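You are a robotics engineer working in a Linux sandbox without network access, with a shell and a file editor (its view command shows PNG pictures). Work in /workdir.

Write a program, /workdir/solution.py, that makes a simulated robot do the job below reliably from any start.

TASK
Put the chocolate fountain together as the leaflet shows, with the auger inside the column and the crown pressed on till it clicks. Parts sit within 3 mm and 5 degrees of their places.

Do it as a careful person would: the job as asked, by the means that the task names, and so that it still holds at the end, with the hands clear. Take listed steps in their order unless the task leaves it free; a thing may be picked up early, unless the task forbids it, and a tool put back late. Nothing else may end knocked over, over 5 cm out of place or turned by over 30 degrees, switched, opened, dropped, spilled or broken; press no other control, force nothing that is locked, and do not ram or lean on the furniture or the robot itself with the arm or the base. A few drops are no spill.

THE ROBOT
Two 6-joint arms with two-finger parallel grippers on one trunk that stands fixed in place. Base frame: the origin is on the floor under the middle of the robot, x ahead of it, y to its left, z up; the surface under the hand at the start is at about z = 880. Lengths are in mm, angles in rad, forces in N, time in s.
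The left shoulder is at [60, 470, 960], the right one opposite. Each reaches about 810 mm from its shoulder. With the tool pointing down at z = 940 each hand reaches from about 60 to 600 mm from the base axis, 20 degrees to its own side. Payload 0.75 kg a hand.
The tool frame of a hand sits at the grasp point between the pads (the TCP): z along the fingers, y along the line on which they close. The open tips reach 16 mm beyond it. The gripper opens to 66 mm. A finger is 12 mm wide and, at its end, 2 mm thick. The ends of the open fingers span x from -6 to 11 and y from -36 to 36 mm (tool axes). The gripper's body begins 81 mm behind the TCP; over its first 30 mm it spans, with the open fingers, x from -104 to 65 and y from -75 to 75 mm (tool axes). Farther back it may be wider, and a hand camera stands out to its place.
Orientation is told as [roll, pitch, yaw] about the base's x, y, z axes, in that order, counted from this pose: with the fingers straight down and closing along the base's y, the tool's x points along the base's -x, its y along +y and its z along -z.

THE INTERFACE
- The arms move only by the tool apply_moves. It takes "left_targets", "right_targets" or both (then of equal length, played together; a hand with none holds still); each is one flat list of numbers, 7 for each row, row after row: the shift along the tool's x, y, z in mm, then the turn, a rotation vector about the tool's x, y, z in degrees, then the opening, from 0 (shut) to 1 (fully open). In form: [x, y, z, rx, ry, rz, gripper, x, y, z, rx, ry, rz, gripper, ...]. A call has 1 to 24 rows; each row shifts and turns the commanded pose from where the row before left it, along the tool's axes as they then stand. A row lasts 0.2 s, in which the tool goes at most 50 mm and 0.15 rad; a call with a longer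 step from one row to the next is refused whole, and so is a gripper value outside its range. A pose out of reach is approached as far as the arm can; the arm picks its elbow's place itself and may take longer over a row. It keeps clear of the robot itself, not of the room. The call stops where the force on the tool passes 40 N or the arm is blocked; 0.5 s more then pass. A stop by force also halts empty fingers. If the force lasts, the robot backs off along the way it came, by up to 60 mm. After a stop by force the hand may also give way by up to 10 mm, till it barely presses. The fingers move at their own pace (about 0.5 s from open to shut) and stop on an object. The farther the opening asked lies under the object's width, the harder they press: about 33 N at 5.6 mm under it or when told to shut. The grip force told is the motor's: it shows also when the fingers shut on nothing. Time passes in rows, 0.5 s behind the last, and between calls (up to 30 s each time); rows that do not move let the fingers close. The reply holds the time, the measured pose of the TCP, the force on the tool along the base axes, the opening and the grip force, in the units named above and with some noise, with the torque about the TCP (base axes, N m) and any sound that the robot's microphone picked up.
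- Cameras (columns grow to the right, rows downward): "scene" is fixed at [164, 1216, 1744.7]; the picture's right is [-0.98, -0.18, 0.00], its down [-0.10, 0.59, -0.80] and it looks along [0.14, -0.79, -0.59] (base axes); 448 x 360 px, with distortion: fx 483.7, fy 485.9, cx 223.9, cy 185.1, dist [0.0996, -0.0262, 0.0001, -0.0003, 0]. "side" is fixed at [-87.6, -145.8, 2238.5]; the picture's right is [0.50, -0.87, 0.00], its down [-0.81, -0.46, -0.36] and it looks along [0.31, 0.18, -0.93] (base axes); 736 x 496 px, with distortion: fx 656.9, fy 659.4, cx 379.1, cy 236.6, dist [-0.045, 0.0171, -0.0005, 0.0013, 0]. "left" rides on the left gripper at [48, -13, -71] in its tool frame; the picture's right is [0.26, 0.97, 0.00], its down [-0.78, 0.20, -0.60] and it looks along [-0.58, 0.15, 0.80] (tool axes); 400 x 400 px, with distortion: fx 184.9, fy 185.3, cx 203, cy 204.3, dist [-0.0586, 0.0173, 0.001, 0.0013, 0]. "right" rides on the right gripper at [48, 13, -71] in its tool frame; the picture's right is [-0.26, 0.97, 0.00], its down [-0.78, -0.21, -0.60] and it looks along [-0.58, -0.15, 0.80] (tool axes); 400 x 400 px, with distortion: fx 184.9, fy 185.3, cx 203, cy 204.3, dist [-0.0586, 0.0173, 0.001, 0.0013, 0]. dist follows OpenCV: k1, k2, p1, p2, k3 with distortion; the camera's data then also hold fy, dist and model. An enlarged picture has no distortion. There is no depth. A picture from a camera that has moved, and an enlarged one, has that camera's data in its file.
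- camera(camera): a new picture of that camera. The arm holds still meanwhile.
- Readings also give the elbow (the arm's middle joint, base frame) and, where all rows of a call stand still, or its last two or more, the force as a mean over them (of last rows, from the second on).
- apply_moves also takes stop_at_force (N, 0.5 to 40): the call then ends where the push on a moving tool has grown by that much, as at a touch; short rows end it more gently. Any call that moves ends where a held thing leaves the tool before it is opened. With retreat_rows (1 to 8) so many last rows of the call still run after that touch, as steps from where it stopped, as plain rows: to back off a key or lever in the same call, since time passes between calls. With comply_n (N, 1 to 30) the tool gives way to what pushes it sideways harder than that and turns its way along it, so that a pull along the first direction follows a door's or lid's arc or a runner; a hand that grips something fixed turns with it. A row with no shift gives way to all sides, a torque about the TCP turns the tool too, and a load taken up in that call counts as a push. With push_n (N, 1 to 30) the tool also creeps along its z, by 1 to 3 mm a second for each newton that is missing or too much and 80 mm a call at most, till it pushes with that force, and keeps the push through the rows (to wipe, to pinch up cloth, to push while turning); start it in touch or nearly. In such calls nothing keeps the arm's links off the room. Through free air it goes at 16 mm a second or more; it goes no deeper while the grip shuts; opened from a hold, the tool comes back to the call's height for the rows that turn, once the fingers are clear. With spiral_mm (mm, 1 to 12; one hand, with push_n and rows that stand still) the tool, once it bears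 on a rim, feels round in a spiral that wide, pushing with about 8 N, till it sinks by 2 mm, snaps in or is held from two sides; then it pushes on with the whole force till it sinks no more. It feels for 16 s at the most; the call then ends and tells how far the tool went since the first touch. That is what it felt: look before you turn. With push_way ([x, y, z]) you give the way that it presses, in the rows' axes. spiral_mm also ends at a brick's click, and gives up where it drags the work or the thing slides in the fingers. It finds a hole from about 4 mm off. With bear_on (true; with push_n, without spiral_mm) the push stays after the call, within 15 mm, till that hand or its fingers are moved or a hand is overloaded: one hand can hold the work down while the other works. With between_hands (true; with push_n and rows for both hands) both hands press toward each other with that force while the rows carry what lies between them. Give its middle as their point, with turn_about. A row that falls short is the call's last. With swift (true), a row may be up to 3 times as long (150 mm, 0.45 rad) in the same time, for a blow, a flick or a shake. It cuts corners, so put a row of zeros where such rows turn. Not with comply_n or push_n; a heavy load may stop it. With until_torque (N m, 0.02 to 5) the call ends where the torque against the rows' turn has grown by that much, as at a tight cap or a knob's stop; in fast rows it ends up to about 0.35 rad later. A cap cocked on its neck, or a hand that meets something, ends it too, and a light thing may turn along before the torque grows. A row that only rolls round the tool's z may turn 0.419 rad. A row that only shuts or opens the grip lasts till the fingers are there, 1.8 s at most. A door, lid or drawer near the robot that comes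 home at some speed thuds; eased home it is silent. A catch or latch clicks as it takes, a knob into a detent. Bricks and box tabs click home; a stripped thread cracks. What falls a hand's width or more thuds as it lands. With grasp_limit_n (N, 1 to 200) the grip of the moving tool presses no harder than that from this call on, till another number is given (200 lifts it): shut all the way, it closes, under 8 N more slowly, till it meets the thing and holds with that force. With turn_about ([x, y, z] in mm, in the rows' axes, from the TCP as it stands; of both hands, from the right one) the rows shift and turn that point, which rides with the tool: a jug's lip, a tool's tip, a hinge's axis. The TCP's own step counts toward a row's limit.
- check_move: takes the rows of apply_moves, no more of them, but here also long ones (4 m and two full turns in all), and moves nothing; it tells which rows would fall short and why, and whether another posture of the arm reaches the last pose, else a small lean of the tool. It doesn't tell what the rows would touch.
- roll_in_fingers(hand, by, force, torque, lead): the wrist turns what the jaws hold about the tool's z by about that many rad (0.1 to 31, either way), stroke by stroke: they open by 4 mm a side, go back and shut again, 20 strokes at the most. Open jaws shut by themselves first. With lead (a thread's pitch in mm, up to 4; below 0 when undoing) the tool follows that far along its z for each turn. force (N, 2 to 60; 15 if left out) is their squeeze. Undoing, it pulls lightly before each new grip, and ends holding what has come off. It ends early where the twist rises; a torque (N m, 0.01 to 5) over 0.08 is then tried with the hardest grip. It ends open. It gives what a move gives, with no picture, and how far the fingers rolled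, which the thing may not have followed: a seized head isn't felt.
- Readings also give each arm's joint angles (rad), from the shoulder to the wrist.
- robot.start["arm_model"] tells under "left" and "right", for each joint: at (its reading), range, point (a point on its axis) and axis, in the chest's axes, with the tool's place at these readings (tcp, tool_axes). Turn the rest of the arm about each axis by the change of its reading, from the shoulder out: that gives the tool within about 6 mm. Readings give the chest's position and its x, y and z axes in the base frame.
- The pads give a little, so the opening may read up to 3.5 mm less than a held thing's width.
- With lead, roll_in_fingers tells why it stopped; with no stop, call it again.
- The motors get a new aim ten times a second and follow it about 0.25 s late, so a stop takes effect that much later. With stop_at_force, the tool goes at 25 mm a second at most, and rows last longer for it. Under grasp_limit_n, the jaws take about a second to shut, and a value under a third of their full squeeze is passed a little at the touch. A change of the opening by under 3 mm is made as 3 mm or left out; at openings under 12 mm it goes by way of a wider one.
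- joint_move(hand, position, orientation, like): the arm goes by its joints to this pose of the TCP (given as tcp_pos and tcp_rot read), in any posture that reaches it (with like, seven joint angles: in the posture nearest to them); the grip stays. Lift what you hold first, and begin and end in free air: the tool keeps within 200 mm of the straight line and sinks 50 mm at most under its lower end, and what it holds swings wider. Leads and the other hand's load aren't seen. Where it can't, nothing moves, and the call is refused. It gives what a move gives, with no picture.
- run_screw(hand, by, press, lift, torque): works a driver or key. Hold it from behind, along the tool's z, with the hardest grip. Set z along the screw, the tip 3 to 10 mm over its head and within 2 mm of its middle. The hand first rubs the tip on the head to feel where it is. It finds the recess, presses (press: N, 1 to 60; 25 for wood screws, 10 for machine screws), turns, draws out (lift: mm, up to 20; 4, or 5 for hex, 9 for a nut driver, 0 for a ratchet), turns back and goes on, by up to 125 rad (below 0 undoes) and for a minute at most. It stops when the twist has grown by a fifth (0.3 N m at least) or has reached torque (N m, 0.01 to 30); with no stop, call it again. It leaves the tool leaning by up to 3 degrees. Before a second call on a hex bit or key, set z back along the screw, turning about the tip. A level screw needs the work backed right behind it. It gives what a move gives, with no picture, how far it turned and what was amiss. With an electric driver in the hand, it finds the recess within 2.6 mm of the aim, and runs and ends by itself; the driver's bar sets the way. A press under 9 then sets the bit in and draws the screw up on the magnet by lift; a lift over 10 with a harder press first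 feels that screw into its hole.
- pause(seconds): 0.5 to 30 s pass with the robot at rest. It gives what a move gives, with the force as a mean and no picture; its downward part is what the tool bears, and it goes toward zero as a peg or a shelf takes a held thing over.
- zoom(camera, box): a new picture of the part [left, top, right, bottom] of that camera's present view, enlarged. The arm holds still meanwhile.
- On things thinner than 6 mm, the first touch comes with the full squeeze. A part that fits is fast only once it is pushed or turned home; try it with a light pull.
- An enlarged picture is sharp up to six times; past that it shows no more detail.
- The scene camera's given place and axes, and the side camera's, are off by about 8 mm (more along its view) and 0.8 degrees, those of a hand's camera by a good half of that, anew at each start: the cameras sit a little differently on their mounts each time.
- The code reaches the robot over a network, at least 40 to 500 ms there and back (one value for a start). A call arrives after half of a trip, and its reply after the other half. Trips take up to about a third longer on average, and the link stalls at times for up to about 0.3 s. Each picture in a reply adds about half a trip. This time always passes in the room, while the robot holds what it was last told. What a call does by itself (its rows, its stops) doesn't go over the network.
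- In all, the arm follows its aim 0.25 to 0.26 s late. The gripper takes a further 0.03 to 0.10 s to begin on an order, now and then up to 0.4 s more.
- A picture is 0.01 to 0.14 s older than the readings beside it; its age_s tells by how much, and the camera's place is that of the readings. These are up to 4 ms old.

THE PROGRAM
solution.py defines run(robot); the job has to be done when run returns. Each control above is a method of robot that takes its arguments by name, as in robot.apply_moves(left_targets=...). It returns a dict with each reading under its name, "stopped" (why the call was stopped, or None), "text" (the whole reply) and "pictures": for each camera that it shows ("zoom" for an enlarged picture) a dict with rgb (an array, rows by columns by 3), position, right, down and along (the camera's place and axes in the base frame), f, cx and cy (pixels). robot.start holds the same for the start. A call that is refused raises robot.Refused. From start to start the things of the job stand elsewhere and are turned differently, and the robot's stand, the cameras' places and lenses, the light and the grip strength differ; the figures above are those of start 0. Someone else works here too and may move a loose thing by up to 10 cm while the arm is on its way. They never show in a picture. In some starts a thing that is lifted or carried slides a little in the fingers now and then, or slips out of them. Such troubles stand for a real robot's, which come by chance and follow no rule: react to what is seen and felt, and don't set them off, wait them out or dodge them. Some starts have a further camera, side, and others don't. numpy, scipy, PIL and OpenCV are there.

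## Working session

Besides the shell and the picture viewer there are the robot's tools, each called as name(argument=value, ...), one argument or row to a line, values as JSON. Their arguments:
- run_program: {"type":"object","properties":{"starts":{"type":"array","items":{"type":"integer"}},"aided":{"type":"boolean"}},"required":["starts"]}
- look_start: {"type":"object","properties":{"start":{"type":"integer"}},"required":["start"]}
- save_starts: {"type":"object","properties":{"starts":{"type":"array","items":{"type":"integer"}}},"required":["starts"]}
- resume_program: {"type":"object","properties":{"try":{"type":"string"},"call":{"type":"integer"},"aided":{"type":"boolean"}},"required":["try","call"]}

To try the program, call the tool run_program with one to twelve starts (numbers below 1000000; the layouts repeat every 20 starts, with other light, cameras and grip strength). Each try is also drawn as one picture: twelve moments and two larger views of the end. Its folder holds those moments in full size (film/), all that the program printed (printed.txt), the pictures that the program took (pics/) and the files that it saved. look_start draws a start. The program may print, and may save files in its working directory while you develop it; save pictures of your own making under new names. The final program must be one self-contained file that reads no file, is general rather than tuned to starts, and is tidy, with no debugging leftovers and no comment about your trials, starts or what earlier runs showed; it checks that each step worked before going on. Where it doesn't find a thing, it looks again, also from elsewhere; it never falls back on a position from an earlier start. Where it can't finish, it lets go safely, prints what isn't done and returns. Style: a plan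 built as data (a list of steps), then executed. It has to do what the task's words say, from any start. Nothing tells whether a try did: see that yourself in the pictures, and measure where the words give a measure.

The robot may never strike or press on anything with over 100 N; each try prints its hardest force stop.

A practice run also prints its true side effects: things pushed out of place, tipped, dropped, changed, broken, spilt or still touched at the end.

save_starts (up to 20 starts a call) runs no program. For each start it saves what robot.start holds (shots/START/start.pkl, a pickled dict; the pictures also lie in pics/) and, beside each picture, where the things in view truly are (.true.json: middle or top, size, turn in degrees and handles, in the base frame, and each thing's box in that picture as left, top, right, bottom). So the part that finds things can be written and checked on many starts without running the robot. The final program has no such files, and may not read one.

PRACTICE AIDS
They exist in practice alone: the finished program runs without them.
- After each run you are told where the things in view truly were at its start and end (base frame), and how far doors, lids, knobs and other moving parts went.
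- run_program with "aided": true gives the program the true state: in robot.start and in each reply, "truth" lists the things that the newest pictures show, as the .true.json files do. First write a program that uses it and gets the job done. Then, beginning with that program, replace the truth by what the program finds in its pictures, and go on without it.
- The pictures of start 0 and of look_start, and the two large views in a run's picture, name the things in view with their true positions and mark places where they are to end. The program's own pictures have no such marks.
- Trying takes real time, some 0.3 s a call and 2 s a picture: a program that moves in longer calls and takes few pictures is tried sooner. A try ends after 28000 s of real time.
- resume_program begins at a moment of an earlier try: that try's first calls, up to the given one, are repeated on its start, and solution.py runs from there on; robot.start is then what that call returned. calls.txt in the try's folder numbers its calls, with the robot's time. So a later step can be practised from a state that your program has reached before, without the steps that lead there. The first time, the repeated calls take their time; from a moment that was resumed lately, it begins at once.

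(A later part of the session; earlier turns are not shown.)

```bash
cd /workdir/dev; ls -la . src; cat build.sh; wc -l src/*; ls /workdir/runs | tail -20
```

```text
.:
total 34328
drwxr-xr-x 5 agent agent     4096 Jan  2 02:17 .
drwxr-xr-x 8 agent agent     4096 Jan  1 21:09 ..
-rwxr-xr-x 1 agent agent      228 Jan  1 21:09 build.sh
-rw-r--r-- 1 agent agent      826 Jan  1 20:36 e1.py
-rw-r--r-- 1 agent agent     2863 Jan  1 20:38 e2.py
-rw-r--r-- 1 agent agent     2046 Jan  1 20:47 e3.py
-rw-r--r-- 1 agent agent      285 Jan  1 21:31 ed.py
-rw-r--r-- 1 agent agent      674 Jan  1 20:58 f1.py
-rw-r--r-- 1 agent agent 17546995 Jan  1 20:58 f2.pkl
-rw-r--r-- 1 agent agent     1880 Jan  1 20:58 f2.py
-rw-r--r-- 1 agent agent      674 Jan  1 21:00 f3.pkl
-rw-r--r-- 1 agent agent     2984 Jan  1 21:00 f3.py
-rw-r--r-- 1 agent agent      995 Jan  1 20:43 g_aug.py
-rw-r--r-- 1 agent agent      966 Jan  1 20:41 g_base.py
-rw-r--r-- 1 agent agent      859 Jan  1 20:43 g_col.py
-rw-r--r-- 1 agent agent     2497 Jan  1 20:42 g_rest.py
-rw-r--r-- 1 agent agent     6712 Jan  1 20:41 geo.py
-rw-r--r-- 1 agent agent  3042695 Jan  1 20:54 k0.png
-rw-r--r-- 1 agent agent     1796 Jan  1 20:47 k1.py
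-rw-r--r-- 1 agent agent   475208 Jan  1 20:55 k2.pkl
-rw-r--r-- 1 agent agent     1448 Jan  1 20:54 k2.py
-rw-r--r-- 1 agent agent  3218554 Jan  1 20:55 k3.png
-rw-r--r-- 1 agent agent     2543 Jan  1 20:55 k3.py
-rw-r--r-- 1 agent agent  3079663 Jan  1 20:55 k9.png
-rw-r--r-- 1 agent agent     4928 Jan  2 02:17 lib.py
-rw-r--r-- 1 agent agent   626503 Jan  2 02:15 m.png
-rw-r--r-- 1 agent agent  1033569 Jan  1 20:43 m2.png
-rw-r--r-- 1 agent agent      800 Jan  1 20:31 mont.py
-rw-r--r-- 1 agent agent     3977 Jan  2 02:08 s0.txt
-rw-r--r-- 1 agent agent     4424 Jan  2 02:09 s1.txt
-rw-r--r-- 1 agent agent     2165 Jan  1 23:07 s2.txt
-rw-r--r-- 1 agent agent  2888704 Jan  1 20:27 scene0.png
-rw-r--r-- 1 agent agent  2970693 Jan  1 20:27 scene1.png
-rw-r--r-- 1 agent agent     3711 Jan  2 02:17 sim.py
-rw-r--r-- 1 agent agent     1193 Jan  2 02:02 sim2.py
-rwxr-xr-x 1 agent agent      180 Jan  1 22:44 sm.sh
drwxr-xr-x 2 agent agent     4096 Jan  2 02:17 src
drwxr-xr-x 2 agent agent     4096 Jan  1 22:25 src_v1
drwxr-xr-x 2 agent agent     4096 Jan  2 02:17 src_v2
-rw-r--r-- 1 agent agent     2307 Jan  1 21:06 t1.py
-rw-r--r-- 1 agent agent      912 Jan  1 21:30 t10.py
-rw-r--r-- 1 agent agent      679 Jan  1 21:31 t11.py
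-rw-r--r-- 1 agent agent     1839 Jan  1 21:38 t12.py
-rw-r--r-- 1 agent agent      359 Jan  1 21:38 t13.py
-rw-r--r-- 1 agent agent      288 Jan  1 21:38 t14.py
-rw-r--r-- 1 agent agent     1353 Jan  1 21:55 t15.py
-rw-r--r-- 1 agent agent      961 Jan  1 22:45 t16.py
-rw-r--r-- 1 agent agent      510 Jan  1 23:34 t17.py
-rw-r--r-- 1 agent agent      589 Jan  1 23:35 t18.py
-rw-r--r-- 1 agent agent      704 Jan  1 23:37 t19.py
-rw-r--r-- 1 agent agent      631 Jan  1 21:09 t2.py
-rw-r--r-- 1 agent agent      401 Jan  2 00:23 t20.py
-rw-r--r-- 1 agent agent      296 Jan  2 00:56 t21.py
-rw-r--r-- 1 agent agent     1736 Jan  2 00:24 t22.py
-rw-r--r-- 1 agent agent     1048 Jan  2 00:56 t23.py
-rw-r--r-- 1 agent agent      796 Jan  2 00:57 t24.py
-rw-r--r-- 1 agent agent     2415 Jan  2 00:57 t25.py
-rw-r--r-- 1 agent agent      521 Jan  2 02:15 t26.py
-rw-r--r-- 1 agent agent     1559 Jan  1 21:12 t3.py
-rw-r--r-- 1 agent agent     1087 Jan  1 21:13 t4.py
-rw-r--r-- 1 agent agent      747 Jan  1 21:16 t5.py
-rw-r--r-- 1 agent agent     1403 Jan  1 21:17 t6.py
-rw-r--r-- 1 agent agent      647 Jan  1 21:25 t7.py
-rw-r--r-- 1 agent agent      848 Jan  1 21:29 t8.py
-rw-r--r-- 1 agent agent      624 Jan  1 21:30 t9.py
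-rw-r--r-- 1 agent agent     1329 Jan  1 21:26 x_play.py
-rw-r--r-- 1 agent agent     4454 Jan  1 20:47 xlib.py

src:
total 100
drwxr-xr-x 2 agent agent  4096 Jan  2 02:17 .
drwxr-xr-x 5 agent agent  4096 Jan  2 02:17 ..
-rw-r--r-- 1 agent agent  3373 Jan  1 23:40 a_geometry.py
-rw-r--r-- 1 agent agent  7190 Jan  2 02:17 b_shapes.py
-rw-r--r-- 1 agent agent  7395 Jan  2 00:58 c_vision.py
-rw-r--r-- 1 agent agent  6469 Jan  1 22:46 d_arm.py
-rw-r--r-- 1 agent agent  4889 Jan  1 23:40 e_world.py
-rw-r--r-- 1 agent agent  5141 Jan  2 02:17 f_space.py
-rw-r--r-- 1 agent agent 15409 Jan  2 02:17 g_cell.py
-rw-r--r-- 1 agent agent 19378 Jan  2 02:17 h_job.py
-rw-r--r-- 1 agent agent   935 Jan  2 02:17 x_fault.py
-rw-r--r-- 1 agent agent  7784 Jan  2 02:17 z_dbg.py
#!/bin/bash
cd /workdir/dev/src
if [ "$1" = final ]; then cat [a-h]_*.py > /workdir/solution.py; else cat [a-h]_*.py z_dbg.py $1 > /workdir/solution.py; fi
python -m py_compile /workdir/solution.py && wc -l /workdir/solution.py
  109 src/a_geometry.py
  122 src/b_shapes.py
  128 src/c_vision.py
  119 src/d_arm.py
  109 src/e_world.py
   98 src/f_space.py
  282 src/g_cell.py
  395 src/h_job.py
   16 src/x_fault.py
  119 src/z_dbg.py
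 1497 total
018_start110
018_start111
019_start112
019_start113
019_start114
019_start115
019_start116
019_start117
019_start118
019_start119
019_start128
019_start137
019_start139
019_start146
020_start201
020_start204
020_start209
020_start212
020_start213
020_start218
```

```bash
cd /workdir/dev/src; cat a_geometry.py b_shapes.py c_vision.py
```

```text
"""Puts the chocolate fountain together with both arms.

The hand cameras match edge models of the parts. One Kalman filter keeps the poses of the parts together with the
errors of the arms and cameras, so every picture also calibrates the robot. Lengths are in mm, angles in rad.
"""
import heapq
import itertools
from collections import namedtuple
from contextlib import contextmanager, suppress

import cv2
import numpy as np
from numpy.linalg import inv, norm, solve

DEG = np.pi / 180
UP = np.array([0., 0., 1.])
DICE = np.random.default_rng(0)


class Trouble(Exception):
    """A step did not go as it should."""


# ---------------------------------------------------------------------------------------------------------- geometry

def pose(R=np.eye(3), p=(0, 0, 0)):
    T = np.zeros(np.broadcast_shapes(np.shape(R)[:-2], np.shape(p)[:-1]) + (4, 4))
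    T[..., :3, :3], T[..., :3, 3], T[..., 3, 3] = R, p, 1
    return T


def shift(x=0., y=0., z=0.):
    return pose(p=(x, y, z))


def spin(axis, angle):
    """Rotations about one coordinate axis."""
    i, j = (axis + 1) % 3, (axis + 2) % 3
    R = np.zeros(np.shape(angle) + (3, 3))
    R[..., axis, axis] = 1
    R[..., i, i] = R[..., j, j] = np.cos(angle)
    R[..., j, i], R[..., i, j] = np.sin(angle), -np.sin(angle)
    return R


def turn(vector):
    return cv2.Rodrigues(np.array(vector, float))[0]


def nudge(d):
    """The motion made of the rotation vector d[:3] and the shift d[3:]."""
    return pose(turn(d[:3]), d[3:])


def gap(A, B):
    """The nudge, in the axes of A, that leads from A to B."""
    D = inv(A) @ B
    return np.r_[cv2.Rodrigues(D[:3, :3].copy())[0].ravel(), D[:3, 3]]


def adjoint(T):
    R, (x, y, z) = T[:3, :3], T[:3, 3]
    A = np.zeros((6, 6))
    A[:3, :3] = A[3:, 3:] = R
    A[3:, :3] = np.array([[0, -z, y], [z, 0, -x], [-y, x, 0]]) @ R
    return A


def carry(T, points):
    return points @ np.swapaxes(T[..., :3, :3], -1, -2) + T[..., None, :3, 3]


def heading(yaw, dip):
    """Tool axes for fingers that point along a bearing, dip below the level, and close on a level line."""
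    return spin(2, yaw) @ spin(1, np.pi / 2 + np.asarray(dip))


def righted(T, axis):
    """The pose T, turned the shortest way so that its z lies along the axis."""
    normal = np.cross(T[:3, 2], axis)
    angle = np.arctan2(norm(normal), T[:3, 2] @ axis)
    return pose(turn(normal * angle / max(norm(normal), 1e-9)) @ T[:3, :3], T[:3, 3])


def lean(A, B=np.eye(4)):
    return np.arccos(np.clip(A[:3, 2] @ B[:3, 2], -1, 1))


def between(A, B, pace, ease=False):
    """Poses on the straight way from A to B, at most pace mm or pace / 250 rad apart."""
    d = gap(A, B)
    count = int(max(norm(d[3:]), 250 * norm(d[:3])) / pace * (1.5 if ease else 1)) + 1
    shares = np.arange(1, count + 1) / count
    if ease:
        shares = shares ** 2 * (3 - 2 * shares)
    return A @ np.array([nudge(d * share) for share in shares])


def spread(tilt, twist, side, height):
    """Standard deviations of a pose; tilt and twist are given in degrees."""
    return np.array([tilt * DEG, tilt * DEG, twist * DEG, side, side, height])


def covariance(doubt, pivot=0.):
    """The covariance of a pose with these standard deviations, when it tilts about a point this far up its axis."""
    A = adjoint(shift(z=pivot)) * doubt if pivot else np.diag(doubt)
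    return A @ A.T


# ------------------------------------------------------------------------------------------------------------ shapes

class Round:
    """A turned part. Its profile lists (radius, height, edges): 'o' marks a ring that shows as an edge, '|' a side
    up to the next point that shows in outline. Its bulk lists upright cylinders (radius, bottom, top) that hold it."""

    def __init__(self, profile, bulk):
        self.profile = np.array([point[:2] for point in profile], float)
        self.bulk = np.array(bulk, float)
        self.radius, self.height = self.profile.max(0)
        self.middle = UP * self.height / 2
        self.sides = [i for i, point in enumerate(profile) if '|' in point[2]]
        self.curves = [self.coil(r, z, 0, 1, int(14 + .8 * r)) for r, z, edges in profile if 'o' in edges]
        self.hull = np.vstack([self.coil(r, z, 0, 1, 10)[0] for r, *ends in bulk for z in ends])

    @staticmethod
    def coil(radius, start, pitch, turns, count):
        t = (np.arange(count) + .5) / count * turns
        c, s = np.cos(2 * np.pi * t), np.sin(2 * np.pi * t)
        return (np.column_stack([radius * c, radius * s, start + pitch * t]),
                np.column_stack([-s, c, np.full(count, pitch / (2 * np.pi * radius))]))

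    def outline(self, eye):
        """Points and directions of the edges that are seen from the eye."""
        curves = list(self.curves)
        for i in self.sides:
            (r0, z0), (r1, z1) = self.profile[i:i + 2]
            slope, count = (r1 - r0) / (z1 - z0), int(3 + abs(z1 - z0) / 2.5)
            grazing = (r0 + slope * (eye[2] - z0)) / max(np.hypot(*eye[:2]), 1e-6)
            z = z0 + (z1 - z0) * (np.arange(count) + 1) / (count + 1)
            for side in (1, -1) if abs(grazing) < .95 else ():
                angle = np.arctan2(eye[1], eye[0]) + side * np.arccos(grazing)
                out = np.array([np.cos(angle), np.sin(angle), 0])
                curves.append((np.outer(r0 + slope * (z - z0), out) + np.outer(z, UP),
                               np.tile(slope * out + UP, (count, 1))))
        points, ways = (np.vstack(part) for part in zip(*curves))
        seen = ~self.hides(points, eye)
        return points[seen], ways[seen]

    def hides(self, points, eye):
        """Which of the points lie behind this part: where their rays cut one of its cones."""
        (r0, z0), (r1, z1) = self.profile[:-1].T, self.profile[1:].T + [[0], [1e-3]]
        length = norm(eye - points, axis=1)[:, None]
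        (x, y, z), (u, v, w) = points.T[..., None], ((eye - points) / length).T[..., None]
        slope = (r1 - r0) / (z1 - z0)
        r = r0 + slope * (z - z0)
        a, b = u * u + v * v - (slope * w) ** 2, x * u + y * v - r * slope * w
        root = np.sqrt(np.maximum(b * b - a * (x * x + y * y - r * r), 0))
        t = (np.array([root, -root]) - b) / np.where(a == 0, 1e-12, a)
        share = (z + t * w - z0) / (z1 - z0)
        return ((t > .3) & (t < length) & (share > 0) & (share < 1) & (root > .3)).any((0, 2))


class Screw(Round):
    """A turned core with a flight round it."""

    def __init__(self, profile, bulk, radius, start, pitch, turns, thickness):
        super().__init__(profile, bulk)
        self.radius, self.start, self.pitch, self.turns = radius, start, pitch, turns
        self.curves += [self.coil(radius, start + side * thickness / 2, pitch, turns, 170) for side in (1, -1)]

    def hides(self, points, eye):
        ray = eye - points
        a, b = (ray[:, :2] ** 2).sum(1), (ray[:, :2] * points[:, :2]).sum(1)
        c = (points[:, :2] ** 2).sum(1) - self.radius ** 2
        root = np.sqrt(np.maximum(b * b - a * c, 0))
        near, far = (points + ray * np.maximum((side * root - b) / a, 0)[:, None] for side in (-1, 1))
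        first, last = near[:, 0] + 1j * near[:, 1], far[:, 0] + 1j * far[:, 1]
        rounds = np.angle(first) / (2 * np.pi) + np.array([0 * a, np.angle(last * first.conj()) / (2 * np.pi)])
        sheet = np.floor((np.array([near[:, 2], far[:, 2]]) - self.start) / self.pitch - rounds)
        along = sheet.max(0) + rounds.mean(0)
        return super().hides(points, eye) | (sheet[0] != sheet[1]) & (along > 0) & (along < self.turns)


class Fingers:
    """The two fingers at one opening, in the tool's frame."""
    EDGES = (((8.4, 2.9, 14), (13.5, 13.3, -10), 22), ((6.5, 0, 15.8), (.3, 0, 15.8), 10),
             ((-2.7, .3, 12.5), (-21.8, 5.7, -40.5), 28))
    BLOCKS = ([(8.3, 0, 15.8), (8.3, 2.1, 15.8), (-1.5, 0, 15.8), (19, 25, -36), (19, 5, -36), (-20, 25, -36),
               (-30, 7, -62), (20, 7, -62)],
              [(x, y, z) for x, z in ((20, -38), (31, -50), (33, -60), (-30, -62), (-20, -38)) for y in (7, 52)])
    middle, radius = np.zeros(3), 33.

    def __init__(self, opening):
        def both(points):
            return [(np.array(points) + [0, opening / 2, 0]) * [1, side, 1] for side in (1, -1)]
        lines = [line for a, b, count in self.EDGES for line in both(np.linspace(a, b, count))]
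        self.edges = np.vstack(lines), np.vstack([np.gradient(line, axis=0) for line in lines])
        self.blocks = [block for corners in self.BLOCKS for block in both(corners)]
        self.hull = self.edges[0]

    def outline(self, eye):
        return self.edges


def tier(rim, height, bore, shoulder):
    collar = bore + 3.2
    dome = [(rim + (collar - rim) * out, shoulder * up, '') for out, up in ((.1, .27), (.3, .6), (.6, .87))]
    return Round([(rim, 0, 'o'), *dome, (collar, shoulder, 'o|'), (collar, height - 1, 'o'), (collar - 1, height, 'o'),
                  (bore, height, 'o'), (bore, shoulder - 2.4, 'o'), (rim - 2, 0, '')],
                 [(rim, 0, .6 * shoulder), (.7 * rim + .3 * collar, 0, shoulder), (collar, 0, height)])


SHAPES = {
    'base': Round([(0, 0, ''), (80, 0, 'o'), (80, 5.2, 'o'), (78.6, 5.2, '|'), (78.6, 63.5, ''), (79.5, 63.5, 'o|'),
                   (79.5, 70, ''), (77.6, 71.8, 'o'), (20, 72, 'o|'), (20, 90.7, 'o'), (17, 94, 'o'), (4, 94, 'o|'),
                   (4, 110, 'o'), (2, 112, 'o'), (0, 112, '')], [(80, 0, 72), (20, 72, 112)]),
    'basin': Round([(20.5, .3, 'o'), (78.6, 0, ''), (92, 35.3, 'o'), (89.5, 36, 'o'), (76, 5.4, 'o'), (24.5, 3.3, 'o|'),
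                    (24.5, 19.1, 'o'), (22.9, 21.3, 'o'), (20.5, 21.3, 'o'), (20.5, .3, '')], [(92, 0, 36)]),
    'auger': Screw([(0, 0, ''), (9, 0, 'o|'), (9, 18.8, 'o|'), (5, 27, '|'), (5, 146, '|'), (2, 152, 'o'),
                    (0, 152, '')], [(13, 0, 152)], 12.75, 28, 16.29, 6.88, 1.4),
    'column': Round([(25.1, 0, ''), (29, 0, 'o|'), (27.1, 51.7, 'o'), (23.7, 51.9, 'o|'), (23.7, 93.1, 'o'),
                     (20.5, 93.3, 'o|'), (20.5, 131.1, 'o'), (17.4, 131.3, 'o|'), (17.4, 170.6, 'o'), (15.7, 172, 'o'),
                     (14.2, 172, 'o'), (14.2, 50, ''), (25.1, 0, '')], [(29, 0, 52), (24, 52, 131), (17.5, 131, 172)]),
    'large tier': tier(66, 36, 24.3, 21),
    'medium tier': tier(53, 34, 21.1, 19),
    'small tier': tier(41, 32, 17.9, 17),
    'crown': Round([(18, 0, ''), (21.3, 0, 'o|'), (21.3, 15, ''), (28, 20, 'o|'), (28, 28, 'o'), (26, 28, 'o'),
                    (14.5, 16, 'o'), (14.5, 12, 'o'), (18, 12, ''), (18, 0, '')], [(28, 0, 28)]),
}


# ------------------------------------------------------------------------------------------------------------ vision

Match = namedtuple('Match', 'support count pose weight pull')


class View:
    """One picture without distortion. All poses here are in the camera's frame: right, down, along."""

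    def __init__(self, picture):
        self.image = cv2.GaussianBlur(picture['rgb'].astype(np.float32), (0, 0), .7)
        self.f, self.centre = picture['f'], np.array([picture['cx'], picture['cy']])
        self.size = np.array(self.image.shape[1::-1])
        self.covered = np.zeros(self.image.shape[:2], np.uint8)
        self.bodies, self.balls = [], np.zeros((0, 4))
        self.grain = None

    def project(self, points):
        return self.f * points[..., :2] / np.maximum(points[..., 2:], 3) + self.centre

    def cover(self, blocks):
        for corners in blocks:
            outline = cv2.convexHull(np.int32(self.project(corners)))
            cv2.fillConvexPoly(self.covered, outline, 1)
            cv2.polylines(self.covered, [outline], True, 1, int(6 + self.f / 60))

    def shows(self, pixels):
        at = np.clip(np.int32(pixels), 0, self.size - 1)
        return ((pixels > 3) & (pixels < self.size - 4)).all(-1) & (self.covered[at[..., 1], at[..., 0]] == 0)

    def slopes(self, T, points):
        """How the pixels of the points move with a nudge of T."""
        seen = carry(T, points)
        rays = self.f / seen[:, 2, None, None] * (T[:2, :3] - (seen[:, :2] / seen[:, 2:])[..., None] * T[2, :3])
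        return np.concatenate([np.cross(points[:, None], rays), rays], 2)

    def expect(self, shape, T):
        """Pixels, normals and slopes of the shape's edges, as far as no other thing stands before them."""
        points, ways = shape.outline(inv(T)[:3, 3])
        seen = carry(T, points)
        along = np.clip(seen @ self.balls[:, :3].T / (seen ** 2).sum(1)[:, None], 0, 1)
        miss = norm(along[..., None] * seen[:, None] - self.balls[:, :3], axis=2)
        clear = (seen[:, 2] > 15) & (miss > self.balls[:, 3]).all(1)
        for other, back in self.bodies:
            clear &= ~other.hides(carry(back, seen), back[:3, 3])
        slopes = self.slopes(T, points[clear])
        ways = np.einsum('nij,nj->ni', slopes[..., 3:], ways[clear])
        normals = ways[:, ::-1] * [-1, 1] / (norm(ways, axis=1)[:, None] + 1e-9)
        return self.project(seen[clear]), normals, np.einsum('ni,nij->nj', normals, slopes)

    def edges(self, pixels, normals, reach):
        """How far along each normal the likeliest edge lies, and whether there is one."""
        steps = np.arange(-reach - 1, reach + 1.1, .5)
        taps = normals[:, ::-1] * [-1, 1] * np.linspace(-3, 3, 4)[:, None, None]
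        grid = (pixels + taps)[:, :, None] + steps[:, None] * normals[:, None]
        lines = cv2.remap(self.image, np.float32(grid.reshape(-1, len(steps), 2)), None, cv2.INTER_LINEAR,
                          borderMode=cv2.BORDER_REPLICATE).reshape(4, -1, len(steps), 3).mean(0)
        rise = norm(lines[:, 2:] - lines[:, :-2], axis=2)
        before, here, after, steps = rise[:, :-2], rise[:, 1:-1], rise[:, 2:], steps[2:-2]
        merit = np.sqrt(np.minimum(here, 40)) * np.exp(-(steps / reach) ** 2)
        merit *= (here > before) & (here >= after) & (here > 2.5)
        best = np.arange(len(merit)), merit.argmax(1)
        bend = np.minimum(before - 2 * here + after, -1e-6)[best]
        return steps[best[1]] + np.clip(.25 * (before - after)[best] / bend, -.5, .5), merit[best] > 0

    def refine(self, shape, T, prior, S, reaches=(5, 3, 2, 2)):
        """Pulls the pose T onto the edges, held by the prior pose with its covariance S."""
        firmness = inv(S)
        for reach in reaches:
            pixels, normals, slopes = self.expect(shape, T)
            shown = self.shows(pixels)
            if shown.sum() < 20:
                return None
            slopes = slopes[shown]
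            offsets, found = self.edges(pixels[shown], normals[shown], reach)
            back, left = gap(T, prior), offsets
            for scale in (reach, reach / 2, reach / 4, reach / 4):
                weighted = slopes.T * (found / (1 + (left / scale) ** 2)) / 2
                weight = weighted @ slopes
                step = solve(weight + firmness, weighted @ offsets + firmness @ back)
                left = offsets - slopes @ step
            T = T @ nudge(step)
        return Match(np.mean(found * np.exp(-(left / .8) ** 2)), len(left), T, weight, weighted @ left)

    def sweep(self, shape, T, S, reach, stride=2):
        """Slides the outline over the picture; gives the best agreement of edge directions and the pose there."""
        if self.grain is None:
            slope = cv2.Sobel(self.image, -1, 1, 0) / 8 + 1j * cv2.Sobel(self.image, -1, 0, 1) / 8
            square = (slope * slope).sum(2)
            real, imag, power = (cv2.GaussianBlur(a, (0, 0), 1.3)
                                 for a in (square.real, square.imag, (abs(slope) ** 2).sum(2)))
            self.grain = np.pad((real + 1j * imag) / (power + 6) * (self.covered == 0), 1).astype(np.complex64)
        pixels, normals, _ = self.expect(shape, T)
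        if len(pixels) < 20:
            return 0, T
        few = slice(None, None, len(pixels) // 130 + 1)
        steps = np.arange(-int(reach), int(reach) + 1, stride)
        columns, rows = (np.clip(np.int32(pixels[few, i, None] + steps + 1.5), 0, self.size[i] + 1) for i in (0, 1))
        grain = self.grain[rows[:, :, None], columns[:, None]]
        wanted = np.complex64((normals[few] @ [1, -1j]) ** 2)
        shown = np.count_nonzero(grain, axis=0)
        score = np.tensordot(wanted, grain, 1).real / np.sqrt(np.maximum(shown, 15) * max(shown.max(), len(wanted) / 2))
        row, column = np.unravel_index(score.argmax(), score.shape)
        slopes = self.slopes(T, shape.middle[None])[0]
        return score.max(), T @ nudge(S @ slopes.T @ solve(slopes @ S @ slopes.T, steps[[column, row]]))

    def match(self, shape, prior, S):
        """The pose near the prior that fits the edges best. The vaguer the prior, the more guesses are tried."""
        def merit(m):
            d = gap(prior, m.pose)
            return m.support - .003 * d @ solve(S, d)
        centre, edges = self.slopes(prior, shape.middle[None])[0], self.expect(shape, prior)[2]
        moving = centre @ S @ centre.T
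        steady = S - S @ centre.T @ solve(moving, centre @ S)
        blur = np.sqrt(abs(np.linalg.eigvals(steady @ edges.T @ edges / (len(edges) + 1))))
        draws, reach = int(min(np.prod(1 + np.minimum(blur, 8)), 70)), min(3 * np.sqrt(moving.max()) + 2, 90)
        best = self.refine(shape, prior, prior, S)
        for width in (1, .5, .3)[:1 + (draws > 3) + (draws > 20)]:
            around = prior if width == 1 or not best else best.pose
            offsets = DICE.multivariate_normal(np.zeros(6), steady, 1 + int(draws * width), check_valid='ignore')
            offsets[0] = 0
            swept = [self.sweep(shape, around @ nudge(width * d), S, reach, 2 + (reach > 50)) for d in offsets]
            swept.sort(key=lambda result: -result[0])
            found = [best] + [self.refine(shape, T, prior, S) for _, T in swept[:2 + len(swept) // 12]]
            best = max(filter(None, found), key=merit, default=None)
            reach = min(reach, 10)
        return best
```

```bash
cd /workdir/dev/src; cat d_arm.py e_world.py f_space.py
```

```text
# -------------------------------------------------------------------------------------------------------------- arms

class Arm:
    """Kinematics and motion of one arm. Joints: waist, shoulder, elbow, forearm roll, wrist, hand roll."""
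    UPPER, CRANK, FORE, HAND = 305.94, .1974, 300., 200.
    LOW, HIGH = np.array([-2.4, -1.6, .5, -2.2, .18, -2.8]), np.array([2.4, 1.15, 2.9, 2.2, 2.08, 2.8])
    # The joints' lag: friction without load, and the growth of friction and of sag with each N m.
    FRICTION, DRAG, GIVE = np.array([[4.5, 1, .5, 1.2, 1.5, 1.5], [0, 1.7, 1.9, 0, 0, 0], [0, 1.5, 2, 0, 8, 0]]) / 1000

    def __init__(self, robot, name):
        self.robot, self.name, self.eye = robot, name, name + ' camera'
        self.side = 1 if name == 'left' else -1
        self.shoulder = np.add(robot.start['chest position'], robot.start['arm_model'][name]['point'][1])
        self.bias, self.grip, self.mount, self.clicked = np.zeros((2, 6)), 1., None, False
        self.read(robot.start)
        self.aim = self.slack(self.q).mean(0)

    def read(self, reply):
        self.reply, self.opening = reply, reply[self.name + '_grip_width']
        self.listen(reply)
        roll, pitch, yaw = reply[self.name + '_tcp_rot']
        self.q = self.angles(pose(spin(2, yaw) @ spin(1, pitch) @ spin(0, roll) @ spin(1, np.pi),
                                  reply[self.name + '_tcp_pos']))

    def listen(self, reply):
        self.clicked |= any(sound in str(reply.get('heard')) for sound in ('snap', 'click'))

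    def chain(self, q):
        """The tool's pose, and each joint's axis and place."""
        waist = spin(2, q[..., 0])
        fore = waist @ spin(1, q[..., 1] + q[..., 2]) @ spin(2, q[..., 3])
        hand = fore @ spin(1, q[..., 4]) @ spin(2, q[..., 5])
        elbow = self.shoulder + self.UPPER * (waist @ spin(1, q[..., 1] + self.CRANK))[..., 2]
        wrist = elbow + self.FORE * fore[..., 2]
        axes = [waist[..., 2], waist[..., 1], waist[..., 1], fore[..., 2], fore[..., 1], hand[..., 2]]
        places = [self.shoulder + 0 * elbow] * 2 + [elbow] + [wrist] * 3
        return pose(hand, wrist + self.HAND * hand[..., 2]), np.stack(axes, -2), np.stack(places, -2)

    def angles(self, T):
        """The joint angles for tool poses, with the elbow up."""
        wrist = T[..., :3, 3] - self.HAND * T[..., :3, 2] - self.shoulder
        waist, span = np.arctan2(wrist[..., 1], wrist[..., 0]), norm(wrist, axis=-1)
        bend = np.arccos(np.clip((span ** 2 - self.UPPER ** 2 - self.FORE ** 2) / (2 * self.UPPER * self.FORE), -1, 1))
        upper = np.arccos(wrist[..., 2] / span) - np.arctan2(np.sin(bend), self.UPPER / self.FORE + np.cos(bend))
        M = spin(1, -upper - bend) @ spin(2, -waist) @ T[..., :3, :3]
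        return np.stack([waist, upper - self.CRANK, bend + self.CRANK, np.arctan2(M[..., 1, 2], M[..., 0, 2]),
                         np.arccos(np.clip(M[..., 2, 2], -1, 1)), np.arctan2(M[..., 2, 1], -M[..., 2, 0])], -1)

    def leeway(self, T):
        """How far the joints stay inside their useful ranges at these poses; below 0 they are outside."""
        q, wrist = self.angles(T), T[..., :2, 3] - self.HAND * T[..., :2, 2] - self.shoulder[:2]
        return np.minimum(np.minimum(q - self.LOW, self.HIGH - q).min(-1), norm(wrist, axis=-1) / 130 - 1)

    def bearing(self, point):
        return np.arctan2(point[1] - self.shoulder[1], point[0] - self.shoulder[0])

    def weights(self, q):
        """Rough torques of the arm's own weight on its joints, in N m."""
        T, axes, places = self.chain(q)
        torques = np.zeros(6)
        for joints, newtons, point in ((2, 8, places[1:3].mean(0)), (3, 7, places[2:4].mean(0)),
                                       (6, 9, T[:3, 3] - 110 * T[:3, 2])):
            torques[:joints] += newtons / 1000 * (np.cross(UP, point - places) * axes).sum(1)[:joints]
        return torques

    def play(self, rows, **options):
        for first in range(0, len(rows), 24):
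            targets = [float(value) for row in rows[first:first + 24] for value in (*row, self.grip)]
            try:
                self.read(self.robot.apply_moves(**{self.name + '_targets': targets}, **options))
            except self.robot.Refused as why:
                raise Trouble(f'the {self.name} arm refused a move: {why}')
            if self.reply['stopped']:
                self.aim = self.slack(self.q).mean(0)
                raise Trouble(f'the {self.name} arm stopped: {self.reply["stopped"]}')

    def slack(self, q):
        """The lowest and the highest aims at which friction holds the joints at these angles."""
        weights = self.weights(q)
        return q + self.bias - self.GIVE * weights + np.outer([-1, 1], self.FRICTION + self.DRAG * abs(weights))

    def follow(self, path, extra=0, free=True):
        """Runs through these joint angles, each joint's aim at that end of its slack toward which it moves.
        In free air, what is left over at the end corrects that end, and after a long way the other one too."""
        start = at = self.q
        low, high = self.slack(at)
        side = np.clip((self.aim - low) / np.maximum(high - low, 1e-4), 0, 1)
        last, rows = self.chain(self.aim)[0], []
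        for q in path:
            moves = abs(q - at) > (high - low) / 30
            at, side = np.where(moves, q, at), np.where(moves, q > at, side)
            self.aim = (self.slack(at) * [1 - side, side]).sum(0) + extra
            for T in between(last, self.chain(self.aim)[0], 35):
                d, last = gap(last, T), T
                rows.append([*d[3:], *d[:3] / DEG])
        self.play(rows + [np.zeros(6)])
        if free:
            way = min(norm(at - start), .25)
            own = np.array([.5, .5, .5, .1, .1, .1]) - way / 4
            self.bias += (at - self.q) * (.2 + 1.2 * way + own * np.array([1 - side, side]) + (own < .2) * .25)

    def open_to(self, grip):
        self.grip = grip
        self.play([np.zeros(6)] * 3)

    def command(self, T):
        """Sets the commanded pose outright, as for pressing."""
        last, rows = self.chain(self.aim)[0], []
        for via in between(last, T, 8):
            d, last = gap(last, via), via
            rows.append([*d[3:], *d[:3] / DEG])
        self.aim = self.angles(T)
        self.play(rows + [np.zeros(6)])

    def relax(self):
        """Takes all push off the hand."""
        self.command(self.chain(self.slack(self.q).mean(0))[0])


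# -------------------------------------------------------------------------------------------------------- estimation

class World:
    """A tree of frames with a Kalman filter over their errors. A frame hangs on an arm, another frame or nothing."""
    JOINT_ERRORS = np.array([1.5, .8, .7, 2.8, 2., 3.5, .08, .08, .2]) * DEG
    WOBBLE = spread(.12, .15, .6, .6)
    FLOOR = spread(.2, .5, .15, .15)

    def __init__(self, arms):
        self.x, self.P = np.zeros(0), np.zeros((0, 0))
        self.slot, self.parent, self.rest = {}, {}, {}
        self.put('counter', None, shift(z=880), spread(.02, .001, .01, 3))
        for arm in arms:
            self.put(arm, None, None, self.JOINT_ERRORS)
            self.put(arm.name, arm, np.eye(4), self.WOBBLE)

    def put(self, name, parent, rest, doubt):
        """Sets a frame anew and forgets what was known of it."""
        if name not in self.slot:
            self.slot[name] = slice(len(self.x), len(self.x) + len(doubt))
            self.x, self.P = np.pad(self.x, (0, len(doubt))), np.pad(self.P, (0, len(doubt)))
        at = self.slot[name]
        self.x[at] = self.P[at] = self.P[:, at] = 0
        self.parent[name], self.rest[name] = parent, rest
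        self.loosen(name, doubt)

    def loosen(self, name, doubt, pivot=0.):
        self.P[self.slot[name], self.slot[name]] += covariance(doubt, pivot)

    @contextmanager
    def supposing(self, name, T):
        """Has a frame at this pose for a while."""
        rest = self.rest[name]
        self.rest[name] = inv(self[self.parent[name]]) @ T
        yield
        self.rest[name] = rest

    def forget(self, name):
        self.parent.pop(name, None)

    def knows(self, name):
        return name in self.parent

    def moved(self, arm, angle):
        """The part of the hand's error that the joints don't explain fades into a new one as the arm moves."""
        at, kept = self.slot[arm.name], np.exp(-angle / .5)
        self.x[at] *= kept
        self.P[at] *= kept
        self.P[:, at] *= kept
        self.loosen(arm.name, self.WOBBLE * np.sqrt(1 - kept ** 2))

    @staticmethod
    def bending(arm, q):
        """The matrix that turns an arm's errors (offsets, and give under weight) into joint angles."""
        return np.hstack([np.eye(6), np.diag(arm.weights(q))[:, [1, 2, 4]]])

    def frame(self, name):
        """A frame's pose, and how it moves (as a twist in the base frame) with the errors."""
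        J = np.zeros((6, len(self.x)))
        if name is None:
            return np.eye(4), J
        at = self.slot[name]
        if isinstance(name, Arm):
            bending = self.bending(name, name.q)
            T, axes, places = name.chain(name.q + bending @ self.x[at])
            J[:, at] = np.hstack([axes, np.cross(places, axes)]).T @ bending
            return T, J
        T, J = self.frame(self.parent[name])
        T = T @ self.rest[name] @ nudge(self.x[at])
        J[:, at] += adjoint(T)
        return T, J

    def __getitem__(self, name):
        return self.frame(name)[0]

    def relative(self, origin, name):
        """The pose of one frame in another, and how it is nudged by the errors."""
        (A, a), (B, b) = self.frame(origin), self.frame(name)
        return inv(A) @ B, adjoint(inv(B)) @ (b - a)

    def hand_over(self, name, parent, doubt, twist=0.):
        """Hangs a frame on another parent, where it is but for a twist about its axis."""
        T, L = self.relative(parent, name)
        F = np.eye(len(self.x))
        F[self.slot[name]] = adjoint(pose(spin(2, -twist))) @ L
        self.x[self.slot[name]], self.P = 0, F @ self.P @ F.T
        self.parent[name], self.rest[name] = parent, T @ pose(spin(2, twist))
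        self.loosen(name, doubt)

    def motor_angles(self, arm, T):
        """The joint readings at which the hand truly has these poses."""
        q = arm.angles(T @ inv(nudge(self.x[self.slot[arm.name]])))
        return np.array([true - self.bending(arm, true) @ self.x[self.slot[arm]] for true in q])

    def fuse(self, eye, name, match):
        """Takes in a match, trusting it no further than the models allow, least of all along the line of sight."""
        if name in SHAPES:
            self.hand_over(name, self.parent[name], np.zeros(6), gap(self.relative(eye, name)[0], match.pose)[2])
        depth = np.r_[0, 0, 0, inv(match.pose)[:3, 3]] * .005
        soften = inv(np.eye(6) + match.weight @ (np.diag(self.FLOOR ** 2) + np.outer(depth, depth)))
        weight, pull, before = soften @ match.weight, soften @ match.pull, self.x
        for _ in range(3):
            T, L = self.relative(eye, name)
            gain = self.P @ L.T @ inv(np.eye(6) + weight @ L @ self.P @ L.T)
            self.x = before + gain @ (pull - weight @ (gap(match.pose, T) + L @ (before - self.x)))
        P = self.P - gain @ weight @ L @ self.P
        self.P = (P + P.T) / 2


# -------------------------------------------------------------------------------------------------------- free space

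FINGER_BALLS = np.array([(3.4, 4, 10, 6), (2.5, 7, -3, 10), (1, 12, -24, 16), (0, 22, -52, 28)])
HAND_BALLS = np.array([(0, -52, -97, 27), (0, -18, -97, 27), (0, 18, -97, 27), (0, 52, -97, 27), (54, 0, -80, 16),
                       (54, 13, -80, 16), (54, -13, -80, 16), (34, 0, -102, 22), (-87, 0, -115, 34),
                       (-48, 0, -118, 27), (0, 0, -135, 36), (0, 0, -170, 36), (0, 0, -205, 40)])
# Fixed things behind the fountain's place, as boxes from its foot: the leaning leaflet in three steps, and the shelf.
KEEP_OUT = np.array([((88, -480, 0), (300, -52, 90)), ((153, -480, 90), (300, -52, 180)),
                     ((218, -480, 180), (300, -52, 270)), ((262, -700, 0), (600, 160, 900))])
TRAYS = np.array([((-190, -440, 0), (100, -90, 12)), ((-190, 110, 0), (100, 440, 22))])
NOTHING = np.zeros((0, 8))


def balls(arm, T, opening):
    """Balls (x, y, z, radius) that cover the arm at these tool poses; those of the fingers come first."""
    fingers = FINGER_BALLS + [0, opening / 2, 0, 0]
    local = np.vstack([fingers, fingers * [1, -1, 1, 1], HAND_BALLS])
    places = arm.chain(arm.angles(T))[2]
    links = [places[..., i, :] + share * (places[..., i + 1, :] - places[..., i, :])
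             for i, shares in ((1, (.4, .6, .8, 1)), (2, (.17, .34, .5, .67, .84))) for share in shares]
    centres = np.concatenate([carry(T, local[:, :3]), np.stack(links, -2)], -2)
    radii = np.r_[local[:, 3], [45] * 4, [36] * 5]
    return np.concatenate([centres, np.broadcast_to(radii[:, None], centres.shape[:-1] + (1,))], -1)


def solids(centres, half_x=0, half_y=0, radius=0, half_z=0, rounding=0):
    """Upright boxes, cylinders and balls in one form: a box, widened by a level radius, then rounded all over."""
    sizes = np.broadcast_arrays(centres[..., 0], half_x, half_y, radius, half_z, rounding)[1:]
    return np.concatenate([centres, np.stack(sizes, -1)], -1)


def ball_solids(cover):
    return solids(cover[..., :3], rounding=cover[..., 3])


def box_solids(boxes):
    half = (boxes[:, 1] - boxes[:, 0]) / 2
    return solids(boxes.mean(1), half[:, 0], half[:, 1], half_z=half[:, 2])


def part_solids(shape, T):
    radius, bottom, top = shape.bulk.T
    return solids(carry(T, np.outer((bottom + top) / 2, UP)), radius=radius, half_z=(top - bottom) / 2)


def distance(moving, standing):
    """The least distance of the moving solids, for each of their places, from the standing ones."""
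    apart, both = abs(moving[..., None, :3] - standing[:, :3]), moving[..., None, 3:] + standing[:, 3:]
    level = norm(np.maximum(apart[..., :2] - both[..., :2], 0), axis=-1) - both[..., 2]
    rise = apart[..., 2] - both[..., 3]
    gaps = np.hypot(np.maximum(level, 0), np.maximum(rise, 0)) + np.minimum(np.maximum(level, rise), 0) - both[..., 4]
    return gaps.min((-1, -2), initial=1000)


def route(arm, start, goal, clearance):
    """Corners of a short way from start to goal that stays within reach and keeps clear of things."""
    for margin, slope, count in ((25, .2, 100), (25, .15, 300), (14, 0, 300)):
        corners = search_way(arm, start, goal, clearance, margin, slope, count)
        if corners is not None:
            return corners
    return None


def search_way(arm, start, goal, clearance, margin, slope, count):
    """Links random stops. Next to a tight start or goal, the room that is needed grows by the slope to the margin."""
    ends = np.array([start, goal])
    room, leeway = clearance(ends), min(0, arm.leeway(ends).min() - .03)

    def passable(A, B):
        way = between(A, B, 12)
        away = norm(way[:, None, :3, 3] - ends[:, :3, 3], axis=2)
        needed = np.minimum((room + np.maximum(slope * away, .5 * (away - 100))).min(1) - 2, margin)
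        return (arm.leeway(way) > leeway).all() and (clearance(way) > needed).all()

    stops = [start, goal]
    for share in np.clip(DICE.uniform(-.25, 1.25, count), 0, 1):
        T = start @ nudge(share * gap(start, goal))
        inward = (arm.shoulder - T[:3, 3]) * [1, 1, 0] * DICE.random() ** 2 * .6
        place = T[:3, 3] + inward + UP * DICE.uniform(-30, 240) + DICE.normal(0, 8 + 50 * np.sin(np.pi * share), 3)
        swing = DICE.random() ** 2 * (arm.bearing(place) - np.arctan2(T[1, 2], T[0, 2]))
        stops.append(pose(spin(2, swing) @ T[:3, :3], place))
    stops = np.array(stops)
    stops = stops[(arm.leeway(stops) > 0) & (clearance(stops) > margin - 2) | (np.arange(len(stops)) < 2)]
    lengths = norm(stops[:, None, :3, 3] - stops[:, :3, 3], axis=2) + 40
    queue, done = [(0, 0, [0])], set()
    while queue:
        _, length, way = heapq.heappop(queue)
        if way[-1] in done or len(way) > 1 and not passable(stops[way[-2]], stops[way[-1]]):
            continue
        if way[-1] == 1:
            return stops[way[1:]]
        done.add(way[-1])
        for stop in set(range(len(stops))) - done:
            further = length + lengths[way[-1], stop]
            heapq.heappush(queue, (further + lengths[stop, 1], further, way + [stop]))
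    return None
```

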